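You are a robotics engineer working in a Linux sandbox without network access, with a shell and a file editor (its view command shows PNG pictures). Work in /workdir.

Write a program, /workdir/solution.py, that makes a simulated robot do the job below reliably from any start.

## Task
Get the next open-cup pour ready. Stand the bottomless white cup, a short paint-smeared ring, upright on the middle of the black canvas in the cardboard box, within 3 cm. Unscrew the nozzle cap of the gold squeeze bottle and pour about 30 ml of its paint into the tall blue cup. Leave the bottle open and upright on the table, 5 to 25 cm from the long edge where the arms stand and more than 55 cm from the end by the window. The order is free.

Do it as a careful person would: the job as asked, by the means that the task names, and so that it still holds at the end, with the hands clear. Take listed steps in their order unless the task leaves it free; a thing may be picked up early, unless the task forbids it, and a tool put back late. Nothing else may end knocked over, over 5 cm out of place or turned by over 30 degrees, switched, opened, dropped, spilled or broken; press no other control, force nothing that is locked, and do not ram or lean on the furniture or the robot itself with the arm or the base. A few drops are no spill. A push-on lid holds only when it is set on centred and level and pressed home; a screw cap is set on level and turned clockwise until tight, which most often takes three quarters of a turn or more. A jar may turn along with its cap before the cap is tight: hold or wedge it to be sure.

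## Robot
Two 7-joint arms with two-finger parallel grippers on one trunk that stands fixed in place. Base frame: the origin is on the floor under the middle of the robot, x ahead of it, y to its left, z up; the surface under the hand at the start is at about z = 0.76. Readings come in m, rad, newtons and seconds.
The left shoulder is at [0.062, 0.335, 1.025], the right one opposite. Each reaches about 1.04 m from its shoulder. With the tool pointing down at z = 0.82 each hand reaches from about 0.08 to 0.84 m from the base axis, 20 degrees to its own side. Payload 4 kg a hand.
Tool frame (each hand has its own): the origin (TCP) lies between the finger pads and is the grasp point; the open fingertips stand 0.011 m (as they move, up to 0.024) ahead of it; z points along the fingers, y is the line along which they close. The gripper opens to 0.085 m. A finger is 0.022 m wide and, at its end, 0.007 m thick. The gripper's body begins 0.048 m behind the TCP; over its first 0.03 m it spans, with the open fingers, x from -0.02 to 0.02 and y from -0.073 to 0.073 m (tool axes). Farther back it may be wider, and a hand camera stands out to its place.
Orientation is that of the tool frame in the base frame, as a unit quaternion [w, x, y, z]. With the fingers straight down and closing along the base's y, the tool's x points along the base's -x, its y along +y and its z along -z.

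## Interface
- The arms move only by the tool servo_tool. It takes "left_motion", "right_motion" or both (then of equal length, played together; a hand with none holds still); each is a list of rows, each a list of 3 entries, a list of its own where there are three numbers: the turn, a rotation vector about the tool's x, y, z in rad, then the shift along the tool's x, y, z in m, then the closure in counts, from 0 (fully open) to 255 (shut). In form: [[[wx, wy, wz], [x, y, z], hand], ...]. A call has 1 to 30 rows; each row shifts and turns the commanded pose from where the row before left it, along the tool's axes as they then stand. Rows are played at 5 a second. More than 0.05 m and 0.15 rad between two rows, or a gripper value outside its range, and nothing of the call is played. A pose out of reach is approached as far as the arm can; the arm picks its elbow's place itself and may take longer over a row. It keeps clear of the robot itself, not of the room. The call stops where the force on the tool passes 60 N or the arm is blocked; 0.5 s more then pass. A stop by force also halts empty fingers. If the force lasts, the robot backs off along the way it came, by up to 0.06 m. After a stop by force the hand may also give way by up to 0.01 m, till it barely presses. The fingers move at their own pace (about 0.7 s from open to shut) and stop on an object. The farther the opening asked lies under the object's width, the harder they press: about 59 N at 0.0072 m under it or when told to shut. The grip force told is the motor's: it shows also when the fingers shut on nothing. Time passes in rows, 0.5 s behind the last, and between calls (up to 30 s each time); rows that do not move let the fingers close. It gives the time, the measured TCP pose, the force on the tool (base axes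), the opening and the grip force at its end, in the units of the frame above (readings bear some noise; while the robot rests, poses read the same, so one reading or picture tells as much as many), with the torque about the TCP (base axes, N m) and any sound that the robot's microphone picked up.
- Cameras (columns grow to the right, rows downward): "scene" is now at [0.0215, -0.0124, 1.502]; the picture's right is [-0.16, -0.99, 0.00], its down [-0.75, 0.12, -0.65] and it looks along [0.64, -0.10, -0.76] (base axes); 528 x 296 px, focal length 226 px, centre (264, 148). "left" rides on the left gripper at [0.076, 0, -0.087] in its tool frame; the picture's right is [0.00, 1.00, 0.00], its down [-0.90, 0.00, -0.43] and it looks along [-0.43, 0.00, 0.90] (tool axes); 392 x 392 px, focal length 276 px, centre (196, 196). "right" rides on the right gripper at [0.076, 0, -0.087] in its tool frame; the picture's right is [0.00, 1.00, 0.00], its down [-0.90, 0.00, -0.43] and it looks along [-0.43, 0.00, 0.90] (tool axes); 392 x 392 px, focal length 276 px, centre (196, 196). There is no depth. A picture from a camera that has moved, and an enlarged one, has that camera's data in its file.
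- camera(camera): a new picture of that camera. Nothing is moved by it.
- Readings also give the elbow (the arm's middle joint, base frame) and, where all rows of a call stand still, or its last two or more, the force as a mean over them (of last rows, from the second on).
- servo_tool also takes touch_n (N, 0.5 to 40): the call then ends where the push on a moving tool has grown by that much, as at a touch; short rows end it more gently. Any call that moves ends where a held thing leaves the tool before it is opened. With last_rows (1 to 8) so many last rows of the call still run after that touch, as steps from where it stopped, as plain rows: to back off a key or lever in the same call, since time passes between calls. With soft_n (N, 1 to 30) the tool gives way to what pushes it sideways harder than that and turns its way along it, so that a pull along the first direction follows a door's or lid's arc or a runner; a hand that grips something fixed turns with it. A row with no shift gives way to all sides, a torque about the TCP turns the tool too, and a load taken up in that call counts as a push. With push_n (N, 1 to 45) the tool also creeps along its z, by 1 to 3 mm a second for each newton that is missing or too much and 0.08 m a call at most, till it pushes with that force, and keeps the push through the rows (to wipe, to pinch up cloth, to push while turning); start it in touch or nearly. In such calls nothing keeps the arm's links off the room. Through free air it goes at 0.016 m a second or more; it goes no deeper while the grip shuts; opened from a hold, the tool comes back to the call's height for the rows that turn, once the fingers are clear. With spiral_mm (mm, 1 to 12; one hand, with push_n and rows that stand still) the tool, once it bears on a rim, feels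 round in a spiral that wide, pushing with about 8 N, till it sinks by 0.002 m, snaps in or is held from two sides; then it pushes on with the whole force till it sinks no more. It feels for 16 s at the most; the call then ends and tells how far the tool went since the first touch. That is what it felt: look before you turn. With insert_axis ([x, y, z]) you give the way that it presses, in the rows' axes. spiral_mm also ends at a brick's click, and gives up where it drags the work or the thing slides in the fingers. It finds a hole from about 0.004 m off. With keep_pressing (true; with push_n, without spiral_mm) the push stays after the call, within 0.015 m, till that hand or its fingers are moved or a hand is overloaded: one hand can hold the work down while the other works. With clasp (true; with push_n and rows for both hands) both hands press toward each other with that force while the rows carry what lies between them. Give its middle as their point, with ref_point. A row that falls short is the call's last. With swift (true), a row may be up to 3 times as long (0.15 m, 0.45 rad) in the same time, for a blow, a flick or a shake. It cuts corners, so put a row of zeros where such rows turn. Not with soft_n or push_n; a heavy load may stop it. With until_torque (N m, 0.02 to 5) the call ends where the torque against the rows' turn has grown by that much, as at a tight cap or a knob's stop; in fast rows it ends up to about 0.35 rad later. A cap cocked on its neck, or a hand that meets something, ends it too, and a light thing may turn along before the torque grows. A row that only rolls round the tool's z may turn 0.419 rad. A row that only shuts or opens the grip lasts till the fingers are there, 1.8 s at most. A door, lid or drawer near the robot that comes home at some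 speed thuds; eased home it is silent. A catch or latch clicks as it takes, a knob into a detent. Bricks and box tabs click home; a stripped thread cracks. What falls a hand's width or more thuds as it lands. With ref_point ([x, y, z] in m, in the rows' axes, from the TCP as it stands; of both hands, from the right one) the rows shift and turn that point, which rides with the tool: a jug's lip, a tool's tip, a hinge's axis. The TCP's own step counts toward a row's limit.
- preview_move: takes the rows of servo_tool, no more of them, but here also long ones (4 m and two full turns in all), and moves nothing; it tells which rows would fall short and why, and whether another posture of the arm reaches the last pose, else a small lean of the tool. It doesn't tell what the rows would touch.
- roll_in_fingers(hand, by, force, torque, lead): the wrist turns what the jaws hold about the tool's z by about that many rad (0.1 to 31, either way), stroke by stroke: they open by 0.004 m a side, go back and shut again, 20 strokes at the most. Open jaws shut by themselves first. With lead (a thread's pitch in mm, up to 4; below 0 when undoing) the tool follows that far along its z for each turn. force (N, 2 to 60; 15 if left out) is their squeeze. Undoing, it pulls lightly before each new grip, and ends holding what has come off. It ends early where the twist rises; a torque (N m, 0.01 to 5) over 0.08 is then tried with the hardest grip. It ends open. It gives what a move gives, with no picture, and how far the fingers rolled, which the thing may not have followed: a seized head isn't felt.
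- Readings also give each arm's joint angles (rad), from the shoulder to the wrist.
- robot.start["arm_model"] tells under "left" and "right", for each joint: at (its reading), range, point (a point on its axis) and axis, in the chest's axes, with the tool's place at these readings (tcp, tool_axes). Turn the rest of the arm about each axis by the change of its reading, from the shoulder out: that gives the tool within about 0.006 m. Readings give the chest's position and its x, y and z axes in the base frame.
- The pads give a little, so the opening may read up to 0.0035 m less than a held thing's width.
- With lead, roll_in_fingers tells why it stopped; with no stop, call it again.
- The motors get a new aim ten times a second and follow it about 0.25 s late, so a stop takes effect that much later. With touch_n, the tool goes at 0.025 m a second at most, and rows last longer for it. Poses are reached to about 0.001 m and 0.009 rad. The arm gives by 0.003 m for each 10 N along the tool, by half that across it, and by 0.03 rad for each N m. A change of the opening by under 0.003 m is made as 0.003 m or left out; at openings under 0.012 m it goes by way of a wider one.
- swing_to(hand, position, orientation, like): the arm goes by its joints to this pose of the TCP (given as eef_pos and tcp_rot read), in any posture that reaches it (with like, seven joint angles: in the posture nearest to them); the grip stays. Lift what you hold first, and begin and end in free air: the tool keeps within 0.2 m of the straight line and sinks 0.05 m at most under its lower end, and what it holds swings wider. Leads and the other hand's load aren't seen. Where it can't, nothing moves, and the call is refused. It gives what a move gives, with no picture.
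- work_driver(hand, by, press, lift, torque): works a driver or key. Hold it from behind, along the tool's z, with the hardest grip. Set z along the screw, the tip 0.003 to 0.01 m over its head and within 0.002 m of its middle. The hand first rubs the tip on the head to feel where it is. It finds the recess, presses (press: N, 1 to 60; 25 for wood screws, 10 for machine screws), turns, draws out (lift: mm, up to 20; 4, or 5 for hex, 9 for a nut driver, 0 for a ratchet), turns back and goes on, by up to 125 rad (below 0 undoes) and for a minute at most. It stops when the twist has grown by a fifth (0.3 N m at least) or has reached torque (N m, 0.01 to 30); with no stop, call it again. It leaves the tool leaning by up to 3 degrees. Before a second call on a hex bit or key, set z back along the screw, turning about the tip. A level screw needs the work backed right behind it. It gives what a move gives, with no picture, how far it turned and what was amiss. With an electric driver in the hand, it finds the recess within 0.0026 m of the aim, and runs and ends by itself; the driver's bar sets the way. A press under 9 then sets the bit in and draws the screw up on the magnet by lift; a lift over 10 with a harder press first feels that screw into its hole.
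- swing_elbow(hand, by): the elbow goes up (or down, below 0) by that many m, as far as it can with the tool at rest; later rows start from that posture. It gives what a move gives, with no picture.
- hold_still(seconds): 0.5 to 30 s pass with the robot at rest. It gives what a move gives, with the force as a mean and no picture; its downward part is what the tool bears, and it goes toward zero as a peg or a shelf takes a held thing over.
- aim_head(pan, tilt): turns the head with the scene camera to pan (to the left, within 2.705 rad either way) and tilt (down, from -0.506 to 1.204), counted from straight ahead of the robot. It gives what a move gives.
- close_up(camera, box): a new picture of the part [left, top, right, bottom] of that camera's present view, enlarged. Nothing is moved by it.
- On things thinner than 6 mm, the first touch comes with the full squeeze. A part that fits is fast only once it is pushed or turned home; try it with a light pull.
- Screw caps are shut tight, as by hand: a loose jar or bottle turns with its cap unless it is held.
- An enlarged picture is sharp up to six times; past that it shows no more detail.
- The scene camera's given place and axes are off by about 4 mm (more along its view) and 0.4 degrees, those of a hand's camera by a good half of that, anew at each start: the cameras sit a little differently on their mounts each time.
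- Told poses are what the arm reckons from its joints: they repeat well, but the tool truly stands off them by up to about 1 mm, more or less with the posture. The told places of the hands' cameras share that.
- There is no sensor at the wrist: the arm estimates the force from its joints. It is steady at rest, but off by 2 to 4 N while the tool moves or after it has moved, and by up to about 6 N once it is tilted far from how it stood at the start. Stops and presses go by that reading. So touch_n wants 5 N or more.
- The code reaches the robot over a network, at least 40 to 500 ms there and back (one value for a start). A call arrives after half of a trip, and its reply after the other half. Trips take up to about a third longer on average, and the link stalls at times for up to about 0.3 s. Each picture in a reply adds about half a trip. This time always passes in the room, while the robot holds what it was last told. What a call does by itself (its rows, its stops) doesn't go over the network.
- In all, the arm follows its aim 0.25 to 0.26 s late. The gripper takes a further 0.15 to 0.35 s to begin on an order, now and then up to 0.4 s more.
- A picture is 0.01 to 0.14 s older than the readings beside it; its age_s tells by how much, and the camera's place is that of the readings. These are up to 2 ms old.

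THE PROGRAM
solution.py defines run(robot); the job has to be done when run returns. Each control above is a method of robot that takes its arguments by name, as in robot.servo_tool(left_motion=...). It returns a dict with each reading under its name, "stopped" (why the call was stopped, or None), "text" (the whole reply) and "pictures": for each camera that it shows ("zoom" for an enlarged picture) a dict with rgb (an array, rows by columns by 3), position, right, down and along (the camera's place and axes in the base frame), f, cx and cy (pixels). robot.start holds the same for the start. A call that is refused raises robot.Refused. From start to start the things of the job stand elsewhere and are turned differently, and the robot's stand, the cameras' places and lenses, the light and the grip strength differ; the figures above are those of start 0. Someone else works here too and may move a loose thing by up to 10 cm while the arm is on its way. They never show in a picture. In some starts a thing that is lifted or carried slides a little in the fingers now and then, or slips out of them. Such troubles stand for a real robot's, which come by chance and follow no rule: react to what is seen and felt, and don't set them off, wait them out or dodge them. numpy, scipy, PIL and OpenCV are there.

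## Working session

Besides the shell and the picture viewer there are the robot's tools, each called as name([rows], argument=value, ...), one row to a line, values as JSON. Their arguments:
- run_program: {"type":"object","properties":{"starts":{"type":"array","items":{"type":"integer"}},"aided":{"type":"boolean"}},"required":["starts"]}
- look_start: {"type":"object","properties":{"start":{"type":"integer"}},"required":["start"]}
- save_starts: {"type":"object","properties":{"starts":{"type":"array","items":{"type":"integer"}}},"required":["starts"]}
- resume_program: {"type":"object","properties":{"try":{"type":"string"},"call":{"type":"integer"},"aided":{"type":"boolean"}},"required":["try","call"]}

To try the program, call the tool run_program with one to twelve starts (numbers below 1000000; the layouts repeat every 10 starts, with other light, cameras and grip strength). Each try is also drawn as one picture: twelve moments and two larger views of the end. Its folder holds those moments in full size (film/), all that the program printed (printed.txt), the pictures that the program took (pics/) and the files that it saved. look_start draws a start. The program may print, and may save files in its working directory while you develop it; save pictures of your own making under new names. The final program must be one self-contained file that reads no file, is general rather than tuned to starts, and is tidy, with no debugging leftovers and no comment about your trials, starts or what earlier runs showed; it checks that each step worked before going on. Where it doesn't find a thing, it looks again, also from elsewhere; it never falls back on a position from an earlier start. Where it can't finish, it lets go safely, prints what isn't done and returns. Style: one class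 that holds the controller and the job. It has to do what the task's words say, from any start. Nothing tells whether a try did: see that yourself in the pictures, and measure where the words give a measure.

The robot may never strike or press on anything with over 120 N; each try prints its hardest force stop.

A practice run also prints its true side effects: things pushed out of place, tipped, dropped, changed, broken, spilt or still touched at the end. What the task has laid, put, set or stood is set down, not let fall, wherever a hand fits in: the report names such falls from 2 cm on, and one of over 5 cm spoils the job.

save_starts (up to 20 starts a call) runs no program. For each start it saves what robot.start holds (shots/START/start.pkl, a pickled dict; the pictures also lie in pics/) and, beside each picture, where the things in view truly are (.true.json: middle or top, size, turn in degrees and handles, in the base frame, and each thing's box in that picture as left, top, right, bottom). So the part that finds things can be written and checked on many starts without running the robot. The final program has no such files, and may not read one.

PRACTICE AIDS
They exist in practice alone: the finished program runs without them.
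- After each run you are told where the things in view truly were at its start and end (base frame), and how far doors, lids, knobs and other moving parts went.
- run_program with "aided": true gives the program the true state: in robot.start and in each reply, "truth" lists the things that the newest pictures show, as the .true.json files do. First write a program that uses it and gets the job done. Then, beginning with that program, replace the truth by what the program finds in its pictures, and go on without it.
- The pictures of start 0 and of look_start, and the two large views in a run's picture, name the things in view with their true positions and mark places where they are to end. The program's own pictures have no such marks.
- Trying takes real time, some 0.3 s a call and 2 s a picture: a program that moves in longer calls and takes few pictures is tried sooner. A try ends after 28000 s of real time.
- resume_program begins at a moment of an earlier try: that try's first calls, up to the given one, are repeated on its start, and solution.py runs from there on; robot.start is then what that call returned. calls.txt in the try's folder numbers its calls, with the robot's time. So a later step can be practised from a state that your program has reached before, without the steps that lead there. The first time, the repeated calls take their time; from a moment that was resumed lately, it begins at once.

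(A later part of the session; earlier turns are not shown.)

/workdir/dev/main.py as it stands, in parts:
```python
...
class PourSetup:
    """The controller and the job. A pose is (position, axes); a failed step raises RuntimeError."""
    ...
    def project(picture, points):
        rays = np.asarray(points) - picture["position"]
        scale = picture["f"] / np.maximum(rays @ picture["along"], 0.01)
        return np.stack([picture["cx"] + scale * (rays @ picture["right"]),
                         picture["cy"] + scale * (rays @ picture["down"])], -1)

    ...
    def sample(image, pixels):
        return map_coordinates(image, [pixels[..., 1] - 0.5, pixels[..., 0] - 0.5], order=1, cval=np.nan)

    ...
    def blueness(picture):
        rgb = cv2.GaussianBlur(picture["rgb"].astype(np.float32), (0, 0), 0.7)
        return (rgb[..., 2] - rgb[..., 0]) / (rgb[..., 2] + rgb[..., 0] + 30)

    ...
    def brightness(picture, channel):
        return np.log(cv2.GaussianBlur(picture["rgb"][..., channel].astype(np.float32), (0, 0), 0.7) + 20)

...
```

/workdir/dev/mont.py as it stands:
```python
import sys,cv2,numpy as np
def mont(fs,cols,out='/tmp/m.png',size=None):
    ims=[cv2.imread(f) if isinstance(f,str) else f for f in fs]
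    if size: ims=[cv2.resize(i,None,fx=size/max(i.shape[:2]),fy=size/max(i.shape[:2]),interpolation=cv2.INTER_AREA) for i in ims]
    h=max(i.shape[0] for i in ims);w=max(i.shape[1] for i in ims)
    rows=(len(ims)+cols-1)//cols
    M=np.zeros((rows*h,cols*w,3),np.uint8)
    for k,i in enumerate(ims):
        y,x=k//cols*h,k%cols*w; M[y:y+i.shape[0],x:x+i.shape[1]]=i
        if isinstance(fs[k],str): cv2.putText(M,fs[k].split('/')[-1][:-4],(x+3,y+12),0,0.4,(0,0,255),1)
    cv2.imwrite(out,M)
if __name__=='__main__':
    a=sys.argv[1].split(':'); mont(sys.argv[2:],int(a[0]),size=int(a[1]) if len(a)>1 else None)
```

```bash
cd /workdir/runs; cut -c1-260 009_start21/log.txt | head -150
```

```text
1 1.3 _run_code>park>move servo_tool right [0.3346, -0.4284, 1.2073] q [-0.24 -0.04  0.11  1.38  0.    1.8  -2.8 ] el 1.445 F [0.6, 0.4, -0.1] op 0.0853 0.1  
2 18.1 _run_code>park>swing swing_to right [0.4202, -0.4796, 1.1499] q [-1.11  0.69 -0.1   1.57  2.09 -2.04 -0.77] el 1.35 F [-1.1, 0.7, -2.3] op 0.0853 0.0  
3 18.8 _run_code>park>move servo_tool left [0.456, -0.0609, 1.12] q [ 0.88  0.63  0.27  0.74 -0.16  1.78  2.45] el 1.364 F [-1.4, 1.0, -1.1] op 0.0853 0.1  
4 32.0 _run_code>park>swing swing_to left [0.3798, 0.4601, 1.1503] q [-0.97  0.33  0.05  1.55  2.38 -1.89 -0.9 ] el 1.4232 F [-0.2, 0.0, -3.3] op 0.0853 0.1  
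5 33.5 _run_module_as_main>_run_code>aim_head aim_head {'pan': 0.0, 'tilt': 0.92}
6 33.5 _run_module_as_main>_run_code>look camera {'camera': 'scene'}
    table True 0.2640000000000001 0.009999999999999953 (np.float64(-0.9199999999999995), np.float64(-0.20999999999999885)) 0.28500000000000014 {'name': 'table front edge', 'top': [0.405, -0.25, 0.76], 'size': [1.24, 0.25], 'yaw': -90.0}
7 33.5 _run_code>place_ring>look camera {'camera': 'scene'}
8 33.5 _run_code>place_ring>zoom close_up {'camera': 'scene', 'box': [186, 59, 342, 146]}
9 33.5 pick_ring>glance>look camera {'camera': 'scene'}
    spot cup None [0.29] err None true [ 0.371 -0.135  0.815]
    spot bottle [ 0.442  -0.4637] [0.86] err [ -4.9927 -11.6807] true [ 0.447 -0.452  0.839]
10 33.5 pick_ring>survey>look camera {'camera': 'scene'}
    spot ring None [0.49, 0.64, 0.42] err None true [0.442 0.029 0.779]
11 36.0 pick_ring>survey>aim_head aim_head {'pan': 0.4, 'tilt': 0.92}
12 36.0 pick_ring>survey>look camera {'camera': 'scene'}
    spot ring None [0.42, 0.58, 0.4] err None true [0.442 0.029 0.779]
13 37.8 pick_ring>survey>aim_head aim_head {'pan': -0.4, 'tilt': 0.92}
14 37.8 pick_ring>survey>look camera {'camera': 'scene'}
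    spot ring [ 0.422  -0.4411] [0.56, 0.73, 0.4] err [ -20.0458 -470.0773] true [0.442 0.029 0.779]
15 37.8 pick_ring>survey>zoom close_up {'camera': 'scene', 'box': [268, 125, 356, 175]}
    spot ring None [0.46] err None true [0.442 0.029 0.779]
16 37.8 _run_module_as_main>_run_code>look camera {'camera': 'scene'}
17 37.8 _run_module_as_main>_run_code>look camera {'camera': 'left'}
18 37.8 _run_module_as_main>_run_code>look camera {'camera': 'right'}
19 37.8 _run_code>place_ring>look camera {'camera': 'scene'}
20 37.8 _run_code>place_ring>zoom close_up {'camera': 'scene', 'box': [104, 65, 275, 161]}
21 37.8 pick_ring>glance>look camera {'camera': 'scene'}
    spot cup None [0.31] err None true [ 0.371 -0.135  0.815]
    spot bottle [ 0.4406 -0.46  ] [0.88] err [-6.4263 -7.9511] true [ 0.447 -0.452  0.839]
22 40.5 pick_ring>survey>aim_head aim_head {'pan': 0.0, 'tilt': 0.92}
23 40.5 pick_ring>survey>look camera {'camera': 'scene'}
    spot ring None [0.45, 0.62, 0.44] err None true [0.442 0.029 0.779]
24 42.1 pick_ring>survey>aim_head aim_head {'pan': 0.4, 'tilt': 0.92}
25 42.1 pick_ring>survey>look camera {'camera': 'scene'}
    spot ring None [0.36, 0.62, 0.42] err None true [0.442 0.029 0.779]
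26 43.9 pick_ring>survey>aim_head aim_head {'pan': -0.4, 'tilt': 0.92}
27 43.9 pick_ring>survey>look camera {'camera': 'scene'}
    spot ring [ 0.4221 -0.4409] [0.66, 0.48] err [ -19.9173 -469.9408] true [0.442 0.029 0.779]
28 43.9 pick_ring>survey>zoom close_up {'camera': 'scene', 'box': [268, 125, 356, 175]}
    spot ring None [0.46] err None true [0.442 0.029 0.779]
29 43.9 _run_module_as_main>_run_code>look camera {'camera': 'scene'}
30 43.9 _run_module_as_main>_run_code>look camera {'camera': 'left'}
31 43.9 _run_module_as_main>_run_code>look camera {'camera': 'right'}
32 43.9 _run_code>place_ring>look camera {'camera': 'scene'}
33 43.9 _run_code>place_ring>zoom close_up {'camera': 'scene', 'box': [104, 65, 275, 161]}
34 43.9 pick_ring>glance>look camera {'camera': 'scene'}
    spot cup None [0.3] err None true [ 0.371 -0.135  0.815]
    spot bottle [ 0.4404 -0.4594] [0.85] err [-6.6358 -7.4047] true [ 0.447 -0.452  0.839]
35 46.5 pick_ring>survey>aim_head aim_head {'pan': 0.0, 'tilt': 0.92}
36 46.5 pick_ring>survey>look camera {'camera': 'scene'}
    spot ring None [0.49, 0.64] err None true [0.442 0.029 0.779]
37 48.0 pick_ring>survey>aim_head aim_head {'pan': 0.4, 'tilt': 0.92}
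38 48.0 pick_ring>survey>look camera {'camera': 'scene'}
    spot ring None [0.38, 0.58, 0.44] err None true [0.442 0.029 0.779]
39 49.9 pick_ring>survey>aim_head aim_head {'pan': -0.4, 'tilt': 0.92}
40 49.9 pick_ring>survey>look camera {'camera': 'scene'}
    spot ring [ 0.4216 -0.4407] [0.68, 0.5, 0.4, 0.42] err [ -20.4224 -469.6997] true [0.442 0.029 0.779]
41 49.9 pick_ring>survey>zoom close_up {'camera': 'scene', 'box': [267, 125, 355, 175]}
    spot ring None [0.45] err None true [0.442 0.029 0.779]
42 49.9 _run_module_as_main>_run_code>look camera {'camera': 'scene'}
43 49.9 _run_module_as_main>_run_code>look camera {'camera': 'left'}
44 49.9 _run_module_as_main>_run_code>look camera {'camera': 'right'}
45 49.9 grip_bottle>glance>look camera {'camera': 'scene'}
    spot cup None [0.31] err None true [ 0.371 -0.135  0.815]
46 52.3 grip_bottle>survey>aim_head aim_head {'pan': 0.0, 'tilt': 0.92}
47 52.3 grip_bottle>survey>look camera {'camera': 'scene'}
    spot bottle [ 0.4421 -0.4639] [0.89] err [ -4.8694 -11.9146] true [ 0.447 -0.452  0.839]
48 52.3 grip_bottle>survey>zoom close_up {'camera': 'scene', 'box': [327, 128, 442, 192]}
    spot bottle [ 0.4396 -0.4612] [0.85] err [-7.4167 -9.1645] true [ 0.447 -0.452  0.839]
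    choose take the bottle [(np.float64(0.028), 0.006)] 30 of 3
49 54.4 _run_code>grip_bottle>move servo_tool right [0.3094, -0.5364, 1.0851] q [-1.69  0.6  -0.08  2.13  2.12 -1.75 -0.38] el 1.3721 F [-2.6, 1.2, -1.5] op 0.0853 0.0  
50 56.4 _run_code>grip_bottle>move servo_tool right [0.3089, -0.5362, 0.8652] q [-1.66  1.2  -0.05  2.04  2.17 -1.48  0.05] el 1.178 F [-1.0, 0.3, -0.2] op 0.0853 0.1  
51 56.4 grip_bottle>track>look camera {'camera': 'right'}
    spot bottle [ 0.4467 -0.453 ] [0.84] err [-0.2749 -1.0189] true [ 0.447 -0.452  0.839]
52 57.7 _run_code>grip_bottle>move servo_tool right [0.3511, -0.5083, 0.8347] q [-1.59  1.3  -0.1   2.08  2.05 -1.37  0.16] el 1.1399 F [-2.0, 0.0, -1.1] op 0.0853 0.1  
53 57.7 grip_bottle>track>look camera {'camera': 'right'}
    spot bottle [ 0.4474 -0.4523] [0.72] err [ 0.4004 -0.3065] true [ 0.447 -0.452  0.839]
54 59.1 _run_code>grip_bottle>move servo_tool right [0.3867, -0.4872, 0.8345] q [-1.52  1.32 -0.16  2.12  1.96 -1.31  0.21] el 1.132 F [-2.2, 0.8, -0.2] op 0.0853 0.1  
55 59.1 grip_bottle>track>look camera {'camera': 'right'}
    spot bottle [ 0.448  -0.4527] [0.34, 0.81] err [ 0.9751 -0.653 ] true [ 0.447 -0.452  0.839]
56 61.0 _run_code>grip_bottle>move servo_tool right [0.4479, -0.4526, 0.8357] q [-1.4   1.35 -0.27  2.16  1.76 -1.23  0.29] el 1.118 F [-1.6, -0.8, -0.4] op 0.0853 0.2  
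57 62.6 grip_bottle>take>grip servo_tool right [0.448, -0.4525, 0.8359] q [-1.4   1.35 -0.27  2.16  1.76 -1.23  0.29] el 1.118 F [-1.3, -0.3, -0.6] op 0.0507 63.9  
58 62.6 _run_code>grip_bottle>look camera {'camera': 'right'}
59 62.6 bring_bottle_into_reach>glance>look camera {'camera': 'scene'}
    spot cup None [0.26] err None true [ 0.371 -0.135  0.815]
    choose open the bottle [(np.float64(0.052), np.float64(0.021))] (array([ 0.4024, -0.16  ]), 90) of 203
60 63.9 bring_bottle_into_reach>stand_bottle>move servo_tool right [0.448, -0.453, 0.854] q [-1.4   1.3  -0.28  2.19  1.76 -1.23  0.27] el 1.139 F [-1.2, 1.3, -2.0] op 0.0507 63.8  
61 66.9 bring_bottle_into_reach>stand_bottle>move servo_tool right [0.4021, -0.1591, 0.8548] q [-0.7   1.3  -0.41  1.99  2.15 -1.18 -0.12] el 1.1411 F [0.6, 1.1, -4.8] op 0.0507 64.2  
62 67.6 stand_bottle>set_down>move servo_tool right [0.4018, -0.1606, 0.8506] q [-0.7   1.31 -0.41  1.99  2.15 -1.17 -0.11] el 1.1359 F [-0.9, 0.3, -4.1] op 0.0507 63.8  
63 69.8 bring_bottle_into_reach>stand_bottle>set_down servo_tool right [0.4028, -0.1604, 0.8357] q [-0.7   1.35 -0.4   1.96  2.17 -1.16 -0.1 ] el 1.1201 F [-1.1, 1.9, -2.1] op 0.0507 64.2 stopped in row 8 (right hand): the force on the tool changed by as much 
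64 80.0 _run_code>unscrew>swing swing_to left [0.3598, 0.1499, 1.0797] q [ 0.48  0.1  -0.07  1.64  0.01  1.4  -0.55] el 1.4429 F [0.2, 0.7, -0.3] op 0.0853 0.0  
65 82.6 _run_code>unscrew>move servo_tool left [0.4027, -0.1613, 0.9815] q [ 0.92  0.75 -0.09  0.95  0.06  1.44 -1.  ] el 1.332 F [-0.2, 0.7, -1.2] op 0.0853 0.0  
66 82.6 _run_code>unscrew>look camera {'camera': 'left'}
67 82.6 _run_code>unscrew>look camera {'camera': 'right'}
68 84.0 _run_code>unscrew>grip servo_tool left [0.4025, -0.1608, 0.9817] q [ 0.92  0.75 -0.09  0.96  0.06  1.43 -1.  ] el 1.3329 F [-0.5, 1.0, -1.4] op 0.0603 0.1  
69 86.8 _run_module_as_main>_run_code>unscrew servo_tool left [0.4031, -0.1601, 0.9275] q [ 0.92  0.78 -0.09  1.06  0.06  1.3  -1.  ] el 1.3231 F [-0.9, 1.1, -0.8] op 0.0603 0.0  
70 88.2 _run_code>unscrew>grip servo_tool left [0.4031, -0.1606, 0.9281] q [ 0.92  0.78 -0.09  1.06  0.06  1.3  -0.99] el 1.3231 F [-1.0, 0.1, -1.1] op 0.0364 17.6  
71 114.1 _run_module_as_main>_run_code>unscrew roll_in_fingers left [0.4025, -0.1601, 0.9372] q [ 1.15  0.79  0.42  1.07 -0.31  1.34 -2.86] el 1.319 F [0.1, -1.9, -1.3] op 0.0364 64.6 it has come off its thread and is still held n, tilt: [0.002, 0.92]|fingers 
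72 115.5 _run_code>unscrew>move servo_tool left [0.4037, -0.1597, 0.9751] q [ 1.14  0.77  0.43  0.98 -0.3   1.44 -2.88] el 1.3259 F [-1.8, -0.7, -2.1] op 0.0364 65.0  
73 115.5 _run_code>unscrew>look camera {'camera': 'right'}
74 115.5 put_cap_down>glance>look camera {'camera': 'scene'}
    spot cup None [] err None true [ 0.36  -0.105  0.821]
Traceback (most recent call last):
  File "solution.py", line 788, in run
    d.run()
    ~~~~~^^
  File "solution.py", line 723, in run
    step()
    ~~~~^^
  File "solution.py", line 626, in put_cap_down
    down, _, over = self.choose(options, "put the cap down", 0.06)
                    ~~~~~~~~~~~^^^^^^^^^^^^^^^^^^^^^^^^^^^^^^^^^^^
  File "solution.py", line 774, in choose
    c = super().choose(options, what, *a)
  File "solution.py", line 257, in choose
    raise RuntimeError(f"there is no room to {what}")
RuntimeError: there is no room to put the cap down
```

```bash
cd /workdir/runs; cut -c1-260 009_start27/log.txt | head -150
```

```text
1 1.0 _run_code>park>move servo_tool right [0.442, -0.1237, 1.1202] q [ 0.14  0.34 -0.53  1.26  0.17  1.59  2.5 ] el 1.4229 F [0.0, 0.0, 0.0] op 0.0853 0.1  
2 12.8 _run_code>park>swing swing_to right [0.4202, -0.4797, 1.1499] q [-1.09  0.69 -0.06  1.57  2.08 -2.06 -0.77] el 1.35 F [1.7, 0.5, 1.9] op 0.0853 0.1  
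3 13.6 _run_code>park>move servo_tool left [0.3957, 0.2348, 1.1767] q [ 2.25 -0.3   1.6   1.38  0.31  1.75  2.54] el 1.4281 F [-0.1, 0.7, -0.5] op 0.0853 0.0  
4 27.1 _run_code>park>swing swing_to left [0.3803, 0.4606, 1.1501] q [-0.98  0.33  0.04  1.54  2.39 -1.89 -0.91] el 1.4232 F [1.6, -1.3, -0.8] op 0.0853 0.1  
5 28.5 _run_module_as_main>_run_code>aim_head aim_head {'pan': 0.0, 'tilt': 0.92}
6 28.5 _run_module_as_main>_run_code>look camera {'camera': 'scene'}
    table True 0.2680000000000001 -5.551115123125783e-17 (np.float64(-0.8699999999999994), np.float64(0.34000000000000163)) 0.28500000000000014 {'name': 'table front edge', 'top': [0.405, -0.15, 0.76], 'size': [1.24, 0.25], 'yaw': -90.0}
7 28.5 _run_code>place_ring>look camera {'camera': 'scene'}
8 28.5 _run_code>place_ring>zoom close_up {'camera': 'scene', 'box': [188, 62, 338, 146]}
9 28.5 pick_ring>glance>look camera {'camera': 'scene'}
    spot cup [0.3283 0.3391] [0.96] err [-1.6645  3.1032] true [0.33  0.336 0.815]
    spot bottle [0.5045 0.0052] [0.7] err [1.54   4.1756] true [0.503 0.001 0.839]
10 28.5 pick_ring>survey>look camera {'camera': 'scene'}
    spot ring [0.3123 0.2329] [0.95, 0.61, 0.53, 0.38] err [1.2701 4.8674] true [0.311 0.228 0.779]
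11 28.5 pick_ring>survey>zoom close_up {'camera': 'scene', 'box': [161, 174, 249, 224]}
    spot ring [0.3108 0.2326] [0.95] err [-0.1585  4.6113] true [0.311 0.228 0.779]
    choose take the ring [(np.float64(0.023), 0.006)] 60 of 3
12 ['place_ring', 'pick_ring', 'swing'] REFUSED swing_to was refused: it found no way there; nothing moved
13 28.5 _run_module_as_main>_run_code>look camera {'camera': 'scene'}
14 28.5 _run_module_as_main>_run_code>look camera {'camera': 'left'}
15 28.5 _run_module_as_main>_run_code>look camera {'camera': 'right'}
16 31.3 place_ring>park>move servo_tool left [0.3803, 0.4604, 1.1501] q [-0.98  0.33  0.04  1.54  2.39 -1.89 -0.9 ] el 1.4232 F [1.6, -1.3, -0.7] op 0.0853 0.1  
17 32.1 place_ring>park>swing swing_to left [0.3804, 0.4604, 1.1501] q [-0.98  0.33  0.04  1.54  2.39 -1.89 -0.9 ] el 1.4232 F [1.6, -1.3, -0.8] op 0.0853 0.1  
18 32.1 _run_code>place_ring>look camera {'camera': 'scene'}
19 32.1 _run_code>place_ring>zoom close_up {'camera': 'scene', 'box': [188, 62, 338, 146]}
20 32.1 pick_ring>glance>look camera {'camera': 'scene'}
    spot cup [0.3287 0.34  ] [0.94] err [-1.2531  3.9874] true [0.33  0.336 0.815]
    spot bottle [0.5046 0.0053] [0.7] err [1.6304 4.2556] true [0.503 0.001 0.839]
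21 32.1 pick_ring>survey>look camera {'camera': 'scene'}
    spot ring [0.3124 0.2327] [0.98, 0.59, 0.56, 0.37] err [1.365  4.7491] true [0.311 0.228 0.779]
22 32.1 pick_ring>survey>zoom close_up {'camera': 'scene', 'box': [161, 174, 249, 224]}
    spot ring [0.3108 0.2327] [0.95] err [-0.1709  4.7007] true [0.311 0.228 0.779]
    choose take the ring [(np.float64(0.023), 0.006)] 60 of 3
23 60.9 place_ring>pick_ring>swing swing_to left [0.2623, 0.1492, 1.1001] q [ 1.3   0.25 -0.06  1.74 -2.59 -1.81  0.68] el 1.4329 F [0.6, 0.3, 0.5] op 0.0853 0.1  
24 62.9 place_ring>pick_ring>move servo_tool left [0.2622, 0.1497, 0.8711] q [ 1.31  0.65 -0.04  2.05 -2.55 -1.21  0.3 ] el 1.3601 F [2.8, 0.6, 2.1] op 0.0853 0.1  
25 62.9 pick_ring>track>look camera {'camera': 'left'}
    spot ring [0.3122 0.2287] [0.98] err [1.1598 0.7252] true [0.311 0.228 0.779]
26 64.0 place_ring>pick_ring>move servo_tool left [0.2844, 0.1805, 0.8354] q [ 1.28  0.71  0.02  2.14 -2.47 -1.05  0.26] el 1.3431 F [0.3, -1.1, 2.9] op 0.0853 0.0  
27 64.0 pick_ring>track>look camera {'camera': 'left'}
    spot ring [0.3121 0.2282] [0.96] err [1.1045 0.2433] true [0.311 0.228 0.779]
28 65.0 place_ring>pick_ring>move servo_tool left [0.284, 0.1793, 0.8357] q [ 1.27  0.71  0.01  2.14 -2.46 -1.04  0.26] el 1.3451 F [-0.2, 0.9, 1.8] op 0.0853 0.1  
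29 68.6 _run_code>place_ring>pick_ring servo_tool left [0.3124, 0.2284, 0.7849] q [ 1.21  0.84  0.1   2.25 -2.28 -0.82  0.13] el 1.3051 F [0.2, 0.2, 3.5] op 0.0853 0.1  
30 70.0 pick_ring>take>grip servo_tool left [0.3124, 0.2286, 0.7849] q [ 1.21  0.84  0.1   2.25 -2.28 -0.81  0.13] el 1.3059 F [0.1, 0.1, 4.0] op 0.0596 2.0  
31 71.2 pick_ring>take>grip servo_tool left [0.3124, 0.2286, 0.7849] q [ 1.21  0.84  0.1   2.25 -2.28 -0.81  0.13] el 1.3059 F [0.3, 0.1, 3.7] op 0.0853 0.0  
32 71.2 _run_module_as_main>_run_code>look camera {'camera': 'scene'}
33 71.2 _run_module_as_main>_run_code>look camera {'camera': 'left'}
34 71.2 _run_module_as_main>_run_code>look camera {'camera': 'right'}
35 74.2 place_ring>park>move servo_tool left [0.3124, 0.2295, 1.1204] q [ 1.14  0.09  0.    1.86 -2.48 -1.72  0.88] el 1.4439 F [1.1, 0.3, -1.5] op 0.0853 0.2  
36 89.4 place_ring>park>swing swing_to left [0.3798, 0.4605, 1.1503] q [-0.97  0.32  0.06  1.55  2.38 -1.89 -0.9 ] el 1.423 F [3.1, -3.8, 0.0] op 0.0853 0.1  
37 89.4 _run_code>place_ring>look camera {'camera': 'scene'}
38 89.4 _run_code>place_ring>zoom close_up {'camera': 'scene', 'box': [188, 62, 338, 146]}
39 89.4 pick_ring>glance>look camera {'camera': 'scene'}
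    spot cup [0.3281 0.3387] [0.96] err [-1.9024  2.7068] true [0.33  0.336 0.815]
    spot bottle [0.5048 0.0054] [0.69] err [1.8203 4.3607] true [0.503 0.001 0.839]
40 89.4 pick_ring>survey>look camera {'camera': 'scene'}
    spot ring [0.3144 0.2328] [0.91, 0.59, 0.52, 0.38] err [2.3762 4.8308] true [0.312 0.228 0.779]
41 89.4 pick_ring>survey>zoom close_up {'camera': 'scene', 'box': [161, 174, 249, 223]}
    spot ring [0.3122 0.2323] [0.95] err [0.2133 4.2584] true [0.312 0.228 0.779]
    choose take the ring [(np.float64(0.024), 0.006)] 60 of 3
42 107.5 place_ring>pick_ring>swing swing_to left [0.2636, 0.1483, 1.0999] q [ 1.28  0.25 -0.08  1.74 -2.58 -1.81  0.68] el 1.433 F [2.0, 1.8, 1.2] op 0.0853 0.1  
43 109.5 place_ring>pick_ring>move servo_tool left [0.2633, 0.149, 0.8714] q [ 1.32  0.65 -0.02  2.04 -2.56 -1.21  0.32] el 1.3611 F [1.2, 2.6, 2.9] op 0.0853 0.0  
44 109.5 pick_ring>track>look camera {'camera': 'left'}
    spot ring [0.3135 0.2284] [1.0] err [1.5181 0.3527] true [0.312 0.228 0.779]
45 110.7 place_ring>pick_ring>move servo_tool left [0.285, 0.18, 0.8355] q [ 1.26  0.71  0.01  2.13 -2.47 -1.05  0.26] el 1.3432 F [0.7, 1.1, 0.5] op 0.0853 0.1  
46 110.7 pick_ring>track>look camera {'camera': 'left'}
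    spot ring [0.3135 0.228 ] [0.96] err [ 1.4561 -0.0011] true [0.312 0.228 0.779]
47 111.6 place_ring>pick_ring>move servo_tool left [0.2857, 0.1799, 0.8348] q [ 1.27  0.71  0.01  2.14 -2.46 -1.04  0.24] el 1.3441 F [1.0, 1.1, 0.2] op 0.0853 0.1  
48 115.2 _run_code>place_ring>pick_ring servo_tool left [0.3125, 0.2283, 0.7856] q [ 1.22  0.84  0.11  2.25 -2.28 -0.81  0.13] el 1.3058 F [-0.5, -0.1, 1.8] op 0.0853 0.0  
49 116.6 pick_ring>take>grip servo_tool left [0.3122, 0.2272, 0.7858] q [ 1.22  0.84  0.11  2.25 -2.29 -0.81  0.13] el 1.3058 F [-1.0, 0.3, 3.3] op 0.0596 2.0  
50 118.0 pick_ring>take>grip servo_tool left [0.3126, 0.2283, 0.786] q [ 1.22  0.84  0.11  2.25 -2.29 -0.81  0.13] el 1.3058 F [-0.5, 1.3, 1.9] op 0.0853 0.1  
51 118.0 _run_module_as_main>_run_code>look camera {'camera': 'scene'}
52 118.0 _run_module_as_main>_run_code>look camera {'camera': 'left'}
53 118.0 _run_module_as_main>_run_code>look camera {'camera': 'right'}
54 121.0 grip_bottle>park>move servo_tool left [0.313, 0.2267, 1.1197] q [ 1.15  0.09  0.02  1.85 -2.48 -1.72  0.88] el 1.4439 F [-0.4, 0.5, 0.2] op 0.0853 0.0  
55 138.2 grip_bottle>park>swing swing_to left [0.3805, 0.46, 1.1498] q [-0.96  0.33  0.06  1.55  2.39 -1.89 -0.9 ] el 1.4231 F [2.9, -0.3, -1.2] op 0.0853 0.0  
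56 138.2 grip_bottle>glance>look camera {'camera': 'scene'}
    spot cup [0.3288 0.3399] [0.93] err [-1.1962  3.9041] true [0.33  0.336 0.815]
57 138.2 grip_bottle>survey>look camera {'camera': 'scene'}
    spot bottle [0.5049 0.0052] [0.7] err [1.8958 4.2325] true [0.503 0.001 0.839]
58 138.2 grip_bottle>survey>zoom close_up {'camera': 'scene', 'box': [209, 117, 315, 177]}
    spot bottle [0.5011 0.0061] [0.79] err [-1.9016  5.1334] true [0.503 0.001 0.839]
59 138.2 _run_module_as_main>_run_code>look camera {'camera': 'scene'}
60 138.2 _run_module_as_main>_run_code>look camera {'camera': 'left'}
61 138.2 _run_module_as_main>_run_code>look camera {'camera': 'right'}
62 138.2 grip_bottle>glance>look camera {'camera': 'scene'}
    spot cup [0.3281 0.3389] [0.9] err [-1.9197  2.9096] true [0.33  0.336 0.815]
63 138.2 grip_bottle>survey>look camera {'camera': 'scene'}
    spot bottle [0.5045 0.0053] [0.7] err [1.4788 4.2596] true [0.503 0.001 0.839]
64 138.2 grip_bottle>survey>zoom close_up {'camera': 'scene', 'box': [208, 118, 315, 177]}
    spot bottle [0.5011 0.006 ] [0.8] err [-1.8511  5.025 ] true [0.503 0.001 0.839]
65 138.2 _run_module_as_main>_run_code>look camera {'camera': 'scene'}
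66 138.2 _run_module_as_main>_run_code>look camera {'camera': 'left'}
67 138.2 _run_module_as_main>_run_code>look camera {'camera': 'right'}
68 138.2 grip_bottle>glance>look camera {'camera': 'scene'}
    spot cup [0.3284 0.3396] [0.95] err [-1.628   3.6427] true [0.33  0.336 0.815]
69 138.2 grip_bottle>survey>look camera {'camera': 'scene'}
    spot bottle [0.5045 0.0054] [0.7] err [1.4623 4.3507] true [0.503 0.001 0.839]
70 138.2 grip_bottle>survey>zoom close_up {'camera': 'scene', 'box': [208, 118, 315, 177]}
    spot bottle [0.5012 0.006 ] [0.8] err [-1.8482  5.0157] true [0.503 0.001 0.839]
71 138.2 _run_module_as_main>_run_code>look camera {'camera': 'scene'}
72 138.2 _run_module_as_main>_run_code>look camera {'camera': 'left'}
73 138.2 _run_module_as_main>_run_code>look camera {'camera': 'right'}
74 138.2 bring_bottle_into_reach>glance>look camera {'camera': 'scene'}
    spot cup [0.3283 0.339 ] [0.96] err [-1.6602  2.9951] true [0.33  0.336 0.815]
    choose open the bottle [(np.float64(0.053), np.float64(0.02))] (array([ 0.408, -0.16 ]), 90) of 150
75 145.5 bring_bottle_into_reach>stand_bottle>move servo_tool right [0.4199, -0.4795, 0.8547] q [-1.18  1.29 -0.22  1.52  2.36 -1.66 -0.38] el 1.1439 F [2.3, 1.0, 2.4] op 0.0853 0.1  
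76 149.1 bring_bottle_into_reach>stand_bottle>move servo_tool right [0.4068, -0.1603, 0.8549] q [-0.72  1.31 -0.44  1.97  2.17 -1.16 -0.15] el 1.137 F [3.1, 1.6, 0.9] op 0.0853 0.1  
77 149.8 stand_bottle>set_down>move servo_tool right [0.4078, -0.1604, 0.8496] q [-0.71  1.32 -0.44  1.96  2.18 -1.16 -0.15] el 1.1321 F [2.4, 1.5, 1.7] op 0.0853 0.2  
78 151.8 bring_bottle_into_reach>stand_bottle>set_down servo_tool right [0.4081, -0.1596, 0.8293] q [-0.71  1.37 -0.43  1.93  2.19 -1.14 -0.14] el 1.1099 F [2.2, 1.1, 2.4] op 0.0853 0.2  
79 162.3 _run_code>unscrew>swing swing_to left [0.3599, 0.1501, 1.0803] q [ 0.44  0.1  -0.11  1.65  0.02  1.4  -0.56] el 1.444 F [1.6, 1.2, -0.1] op 0.0853 0.0  
80 165.7 _run_code>unscrew>move servo_tool left [0.4078, -0.1595, 0.9817] q [ 0.92  0.76 -0.08  0.94  0.06  1.44 -0.98] el 1.3311 F [-0.6, 0.7, 0.2] op 0.0853 0.1  
81 165.7 _run_code>unscrew>look camera {'camera': 'left'}
82 165.7 _run_code>unscrew>look camera {'camera': 'right'}
83 167.9 _run_code>unscrew>grip servo_tool left [0.4065, -0.1606, 0.9806] q [ 0.92  0.76 -0.08  0.94  0.06  1.44 -0.98] el 1.331 F [0.5, 1.0, 0.7] op 0.0603 0.1  
84 170.6 _run_module_as_main>_run_code>unscrew servo_tool left [0.408, -0.1587, 0.9282] q [ 0.91  0.79 -0.08  1.06  0.06  1.3  -0.98] el 1.3219 F [0.7, 2.4, 1.6] op 0.0603 0.1  
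85 171.8 _run_code>unscrew>grip servo_tool left [0.408, -0.1587, 0.9285] q [ 0.91  0.79 -0.08  1.06  0.06  1.3  -0.98] el 1.3219 F [0.8, 2.5, 1.3] op 0.0344 0.1  
86 174.2 _run_module_as_main>_run_code>unscrew roll_in_fingers left [0.408, -0.1587, 0.9285] q [ 0.91  0.79 -0.08  1.06  0.06  1.3  -0.98] el 1.3219 F [0.8, 2.4, 1.4] op 0.0 42.9 the jaws are shut, and hold nothing 0]]|head pan, tilt: [-0.002, 0.92]|fingers ro
87 176.3 _run_module_as_main>_run_code>unscrew roll_in_fingers left [0.408, -0.1587, 0.9285] q [ 0.91  0.79 -0.08  1.06  0.06  1.3  -0.98] el 1.3219 F [0.9, 2.4, 1.4] op 0.0 42.3 the jaws are shut, and hold nothing 0]]|head pan, tilt: [-0.002, 0.92]|fingers ro
88 178.4 _run_module_as_main>_run_code>unscrew roll_in_fingers left [0.408, -0.1587, 0.9285] q [ 0.91  0.79 -0.08  1.06  0.06  1.3  -0.98] el 1.3219 F [0.8, 2.5, 1.3] op 0.0 42.0 the jaws are shut, and hold nothing 0]]|head pan, tilt: [-0.002, 0.92]|fingers ro
Traceback (most recent call last):
  File "solution.py", line 788, in run
    d.run()
    ~~~~~^^
  File "solution.py", line 723, in run
    step()
    ~~~~^^
  File "solution.py", line 610, in unscrew
    raise RuntimeError("the cap did not come off")
RuntimeError: the cap did not come off
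```

```bash
cd /workdir/runs; for r in 002 003 004 005; do echo == $r; grep -n -i "grip\|ring" ${r}_start0/printed.txt | head -20 | cut -c1-220; done; grep -n "grip\|close" 003_start0/solution.py | head -30
```

```text
== 002
8:left_grip_force: 0.1
16:right_grip_force: 0.0
22:dict_keys(['stopped', 'text', 'clock', 'left_eef_pos', 'left_tcp_rot', 'left_force', 'left_ft_torque', 'left_opening', 'left_grip_force', 'left_joint angles', 'left_elbow', 'right_eef_pos', 'right_tcp_rot', 'right_for
31:left_grip_force: 0.1
39:right_grip_force: 0.1
53:grip left 30 0.0751 0.0 [-2.1, 1.6, 1.4] None 33.7
54:grip left 60 0.0653 0.1 [-2.1, 1.7, 1.3] None 35.2
55:grip left 100 0.0524 0.0 [-2.2, 1.7, 1.4] None 36.6
56:grip left 150 0.0352 0.1 [-2.1, 1.8, 1.2] None 38.0
57:grip left 200 0.0184 0.0 [-2.2, 1.7, 1.3] None 39.5
58:grip left 255 0.0 42.7 [-2.3, 1.6, 1.4] None 41.1
59:grip left 0 0.0852 0.1 [-2.1, 1.7, 1.2] None 42.9
== 003
6:grip right 90 0.0553 0.1 [1.9, -0.9, -0.8] None 21.9
7:grip right 100 0.0524 0.1 [1.9, -1.0, -0.7] None 23.4
8:grip right 106 0.0512 15.8 [2.1, -1.1, -0.6] None 25.0
9:grip right 112 0.0512 22.2 [2.0, -0.8, -0.6] None 26.5
10:grip right 118 0.0512 34.5 [2.0, -1.0, -0.8] None 28.0
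11:grip right 124 0.0512 57.2 [1.9, -0.8, -0.8] None 29.5
15:grip left 80 0.0585 0.0 [-1.6, 1.3, -0.3] None 48.6
23:left_grip_force: 58.8
31:right_grip_force: 57.4
== 004
5:grip left 60 0.0656 0.2 [-1.4, -1.1, 0.5] None 101.2
7:grip left 0 0.0852 0.0 [-0.2, 0.4, -0.4] None 105.0
== 005
44:    def grip(s,h,c,n=1):
47:        print('grip',h,c,r[h+'_opening'],r[h+'_grip_force'],r[h+'_force'],r['stopped'],r['clock']); return r
54:        r=s.upd(s.r.close_up(camera=c,box=[int(b) for b in box])); s.keep(name,r['pictures']['zoom']); return r['pictures']['zoom']
69:    for c in (90,100,106,112,118,124): b.grip('right',c)
75:    b.grip('left',80)
```

```bash
cd /workdir/dev; cat mont.py; cat > show.py <<'E'
import sys,pickle,cv2,numpy as np
def load(f):
    d=pickle.load(open(f,'rb')); p=d['pic']
    if p['rgb'].ndim<3: p['rgb']=cv2.imdecode(p['rgb'],1)[:,:,::-1].copy()
    return d
if __name__=='__main__':
    a=sys.argv[1].split(':'); cols=int(a[0]); W=int(a[1]) if len(a)>1 else 528
    ims=[]
    for f in sys.argv[2:]:
        im=load(f)['pic']['rgb'][:,:,::-1]; s=W/im.shape[1]; im=cv2.resize(im,None,fx=s,fy=s,interpolation=cv2.INTER_CUBIC).copy()
        cv2.putText(im,'/'.join(f.split('/')[-2:]),(3,14),0,0.45,(0,0,255),1); ims.append(im)
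    H=max(i.shape[0] for i in ims); rows=(len(ims)+cols-1)//cols
    M=np.zeros((rows*H,cols*W,3),np.uint8)
    for k,i in enumerate(ims): M[k//cols*H:k//cols*H+i.shape[0],k%cols*W:k%cols*W+i.shape[1]]=i[:,:W]
    cv2.imwrite('/tmp/m.png',M)
E
python3 show.py 2:700 ../runs/009_start21/p006.pkl ../runs/009_start21/p008.pkl ../runs/009_start27/p006.pkl ../runs/009_start27/p008.pkl ../runs/009_start27/p027.pkl ../runs/009_start27/p033.pkl
```

```text
import sys,cv2,numpy as np
def mont(fs,cols,out='/tmp/m.png',size=None):
    ims=[cv2.imread(f) if isinstance(f,str) else f for f in fs]
    if size: ims=[cv2.resize(i,None,fx=size/max(i.shape[:2]),fy=size/max(i.shape[:2]),interpolation=cv2.INTER_AREA) for i in ims]
    h=max(i.shape[0] for i in ims);w=max(i.shape[1] for i in ims)
    rows=(len(ims)+cols-1)//cols
    M=np.zeros((rows*h,cols*w,3),np.uint8)
    for k,i in enumerate(ims):
        y,x=k//cols*h,k%cols*w; M[y:y+i.shape[0],x:x+i.shape[1]]=i
        if isinstance(fs[k],str): cv2.putText(M,fs[k].split('/')[-1][:-4],(x+3,y+12),0,0.4,(0,0,255),1)
    cv2.imwrite(out,M)
if __name__=='__main__':
    a=sys.argv[1].split(':'); mont(sys.argv[2:],int(a[0]),size=int(a[1]) if len(a)>1 else None)
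```

View /tmp/m.png

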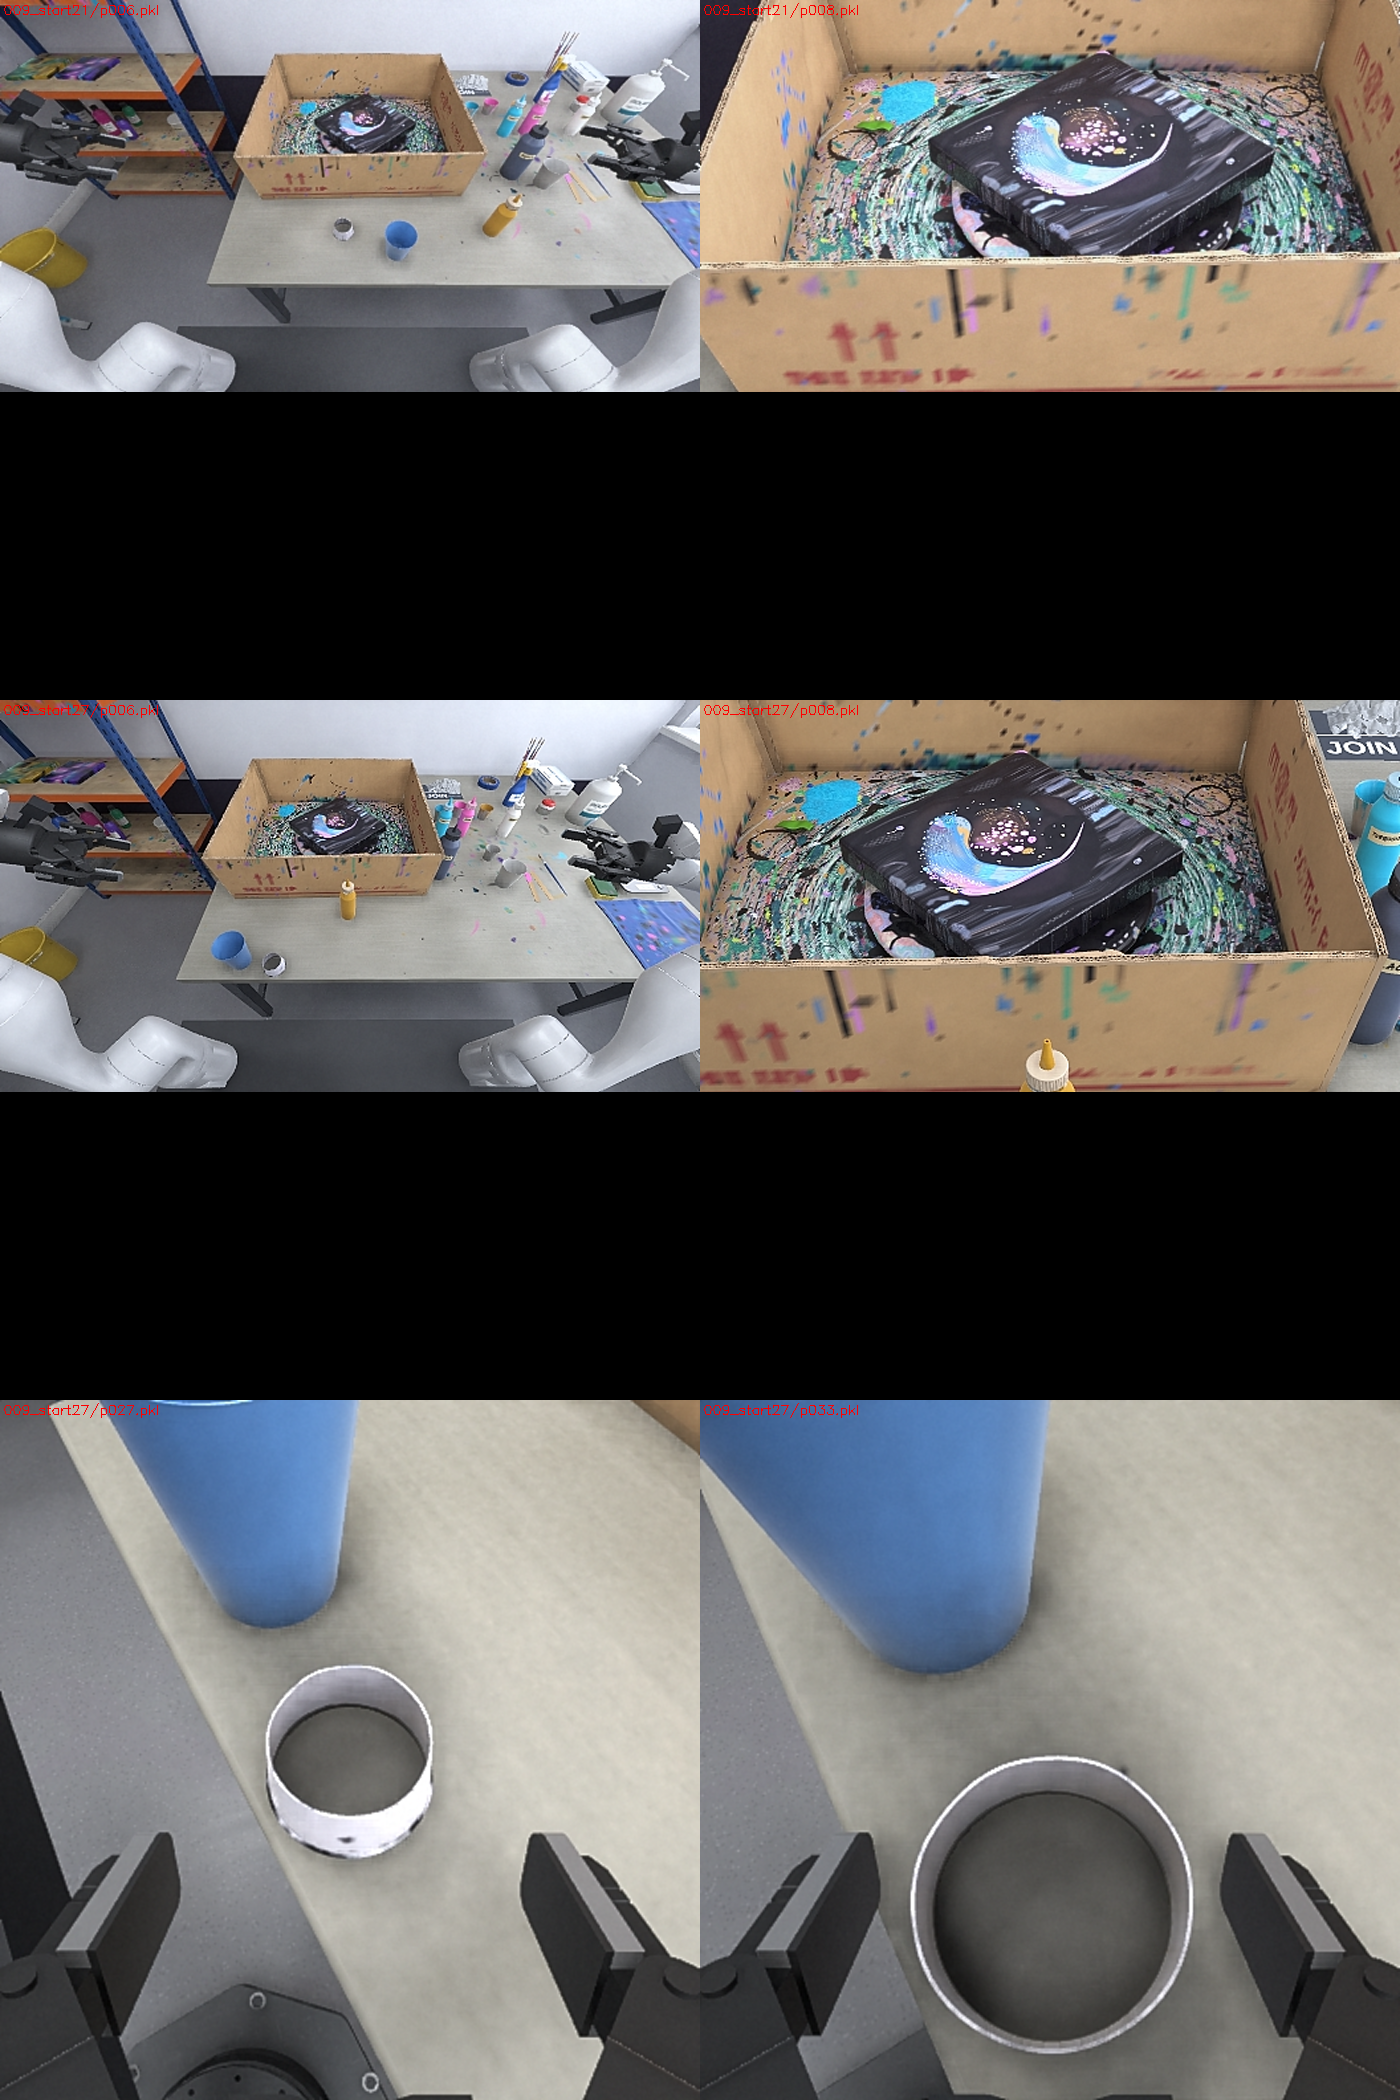

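```bash
cd /workdir/dev; cat t4.py; cat vis0.py | head -40; python3 - <<'E'
from show import load
import numpy as np, cv2
from main import *
import pickle
class R: start=None
s=PourSetup(R)
for f in ['../runs/009_start21/p006.pkl','../runs/009_start27/p006.pkl']:
    p=load(f)['pic']
    for y in (-0.5,-0.2,0.1,0.3):
        xs=np.arange(0.24,0.32,0.005)
        px=s.project(p,np.c_[xs,np.full(len(xs),y),np.full(len(xs),0.76)])
        print(y,np.round(s.sample(s.brightness(p,1),px),2)); print('   ',np.round(s.sample(-s.blueness(p),px),3))
E
```

```text
import sys,json,time
from main import *
from vis0 import load
np.set_printoptions(precision=3,suppress=True,linewidth=200)
class R: pass
N={'ring':'bottomless plastic cup','cup':'blue rinsing cup','bottle':'gold paint bottle'}
for i in range(20):
    r=R(); r.start=load(f'../shots/{i}/start.pkl'); j=PourSetup(r)
    t={x['name']:x for x in json.load(open(f'../shots/{i%10}/pics/000_scene.true.json'))['things']}
    ok=j.find_table(r.start['pictures']['scene'])
    print(i,ok,np.array([j.edge,j.edge_slope,*j.edge_span,j.wall]) if ok else '',round(t['table front edge']['top'][0]-0.125,3))
    if i<10 and ok:
        j.places={k:np.array(t[v]['centre'][:2]) for k,v in N.items()}; j.canvas=np.array(t['wet black canvas']['centre'][:2]); 
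        j.places.pop('bottle');j.places.pop('ring'); j.mouth=np.array([0.083,0,0]); t0=time.time()
        print('   ',j.ring_pitch(),j.plan_pour(),time.time()-t0)
from kin import frame
print(np.allclose(frame(0.5,0.3),PourSetup.axes(np.degrees(0.5),np.degrees(0.3))))
print(PourSetup.posture('right',(np.array([0.42,-0.1,0.835]),PourSetup.axes(90))),PourSetup.posture('left',(np.array([0.386,0.329,0.785]),PourSetup.axes(-90,35))))
import pickle,numpy as np,cv2
from scipy.optimize import least_squares
from scipy.ndimage import map_coordinates,gaussian_filter1d
np.set_printoptions(precision=4,suppress=True,linewidth=200)
def load(f): return pickle.load(open(f,'rb'))
def proj(pic,P):
    d=np.asarray(P)-pic['position']; z=d@pic['along']
    return np.stack([pic['cx']+pic['f']*(d@pic['right'])/z,pic['cy']+pic['f']*(d@pic['down'])/z],-1)
def back(p,uv,z):
    uv=np.asarray(uv,float)
    d=p['along']+((uv[...,0:1]-p['cx'])*p['right']+(uv[...,1:2]-p['cy'])*p['down'])/p['f']
    return p['position']+d*((z-p['position'][2])/d[...,2:3])
def edges(p,img,c,r,z,angs,span,sign=0):
    s=np.linspace(-span,span,61)
    P=np.stack([c[0]+(r+s)[None]*np.cos(angs)[:,None],c[1]+(r+s)[None]*np.sin(angs)[:,None],np.full((len(angs),61),z)],-1)
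    uv=proj(p,P); v=map_coordinates(img,[uv[...,1]-.5,uv[...,0]-.5],order=1)
    g=gaussian_filter1d(v,2,axis=1,order=1); g=np.abs(g) if sign==0 else g*sign
    k=g.argmax(1); return P[np.arange(len(angs)),k],g.max(1)
def circ(P):
    f=lambda x:np.hypot(P[:,0]-x[0],P[:,1]-x[1])-x[2]
    r=least_squares(f,[*P[:,:2].mean(0),0.03],loss='cauchy',f_scale=0.0004); return r.x,np.median(np.abs(r.fun))
-0.5 [4.99 4.98 4.95 4.9  5.1  5.34 5.36 5.35 5.37 5.38 5.38 5.37 5.36 5.36
 5.37 5.38 5.38]
    [-0.046 -0.042 -0.025 -0.002  0.009  0.009  0.011  0.011  0.012  0.013
  0.013  0.013  0.014  0.014  0.014  0.013  0.012]
-0.2 [4.68 4.67 4.68 4.78 4.94 5.22 5.32 5.31 5.31 5.3  5.3  5.29 5.29 5.29
 5.29 5.27 5.27]
    [-0.048 -0.045 -0.028 -0.006  0.004  0.005  0.005  0.006  0.008  0.012
  0.014  0.012  0.011  0.011  0.012  0.011  0.01 ]
0.1 [4.61 4.6  4.62 4.75 4.89 5.17 5.26 5.25 5.24 5.25 5.25 5.26 5.27 5.27
 5.27 5.27 5.27]
    [-0.031 -0.03  -0.02   0.001  0.01   0.011  0.011  0.009  0.011  0.013
  0.015  0.015  0.015  0.012  0.011  0.013  0.016]
0.3 [4.77 4.78 4.77 4.71 4.77 5.08 5.2  5.19 5.18 5.18 5.18 5.17 5.17 5.17
 5.16 5.16 5.16]
    [-0.039 -0.037 -0.024 -0.005  0.012  0.019  0.02   0.021  0.022  0.021
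  0.022  0.022  0.023  0.022  0.022  0.022  0.023]
-0.5 [4.91 4.91 4.91 4.92 4.89 4.93 5.2  5.35 5.33 5.33 5.32 5.32 5.32 5.32
 5.32 5.33 5.33]
    [-0.051 -0.049 -0.046 -0.038 -0.02  -0.003  0.003  0.006  0.008  0.008
  0.008  0.008  0.008  0.009  0.01   0.011  0.01 ]
-0.2 [4.57 4.56 4.56 4.58 4.71 4.82 5.12 5.27 5.28 5.27 5.27 5.27 5.27 5.28
 5.28 5.27 5.27]
    [-0.049 -0.046 -0.046 -0.034 -0.012  0.003  0.011  0.012  0.013  0.013
  0.012  0.011  0.011  0.012  0.012  0.011  0.011]
0.1 [4.48 4.47 4.45 4.49 4.63 4.76 5.12 5.22 5.22 5.24 5.23 5.23 5.22 5.22
 5.23 5.23 5.23]
    [-0.04  -0.041 -0.041 -0.024 -0.004  0.008  0.01   0.011  0.012  0.014
  0.015  0.014  0.014  0.015  0.017  0.016  0.015]
0.3 [4.08 4.06 4.03 4.23 4.59 4.72 5.03 5.07 5.02 5.   4.99 4.96 4.93 4.92
 4.9  4.89 4.87]
    [-0.061 -0.059 -0.051 -0.023 -0.002  0.009  0.012  0.014  0.017  0.017
  0.017  0.017  0.015  0.011  0.01   0.01   0.01 ]
```

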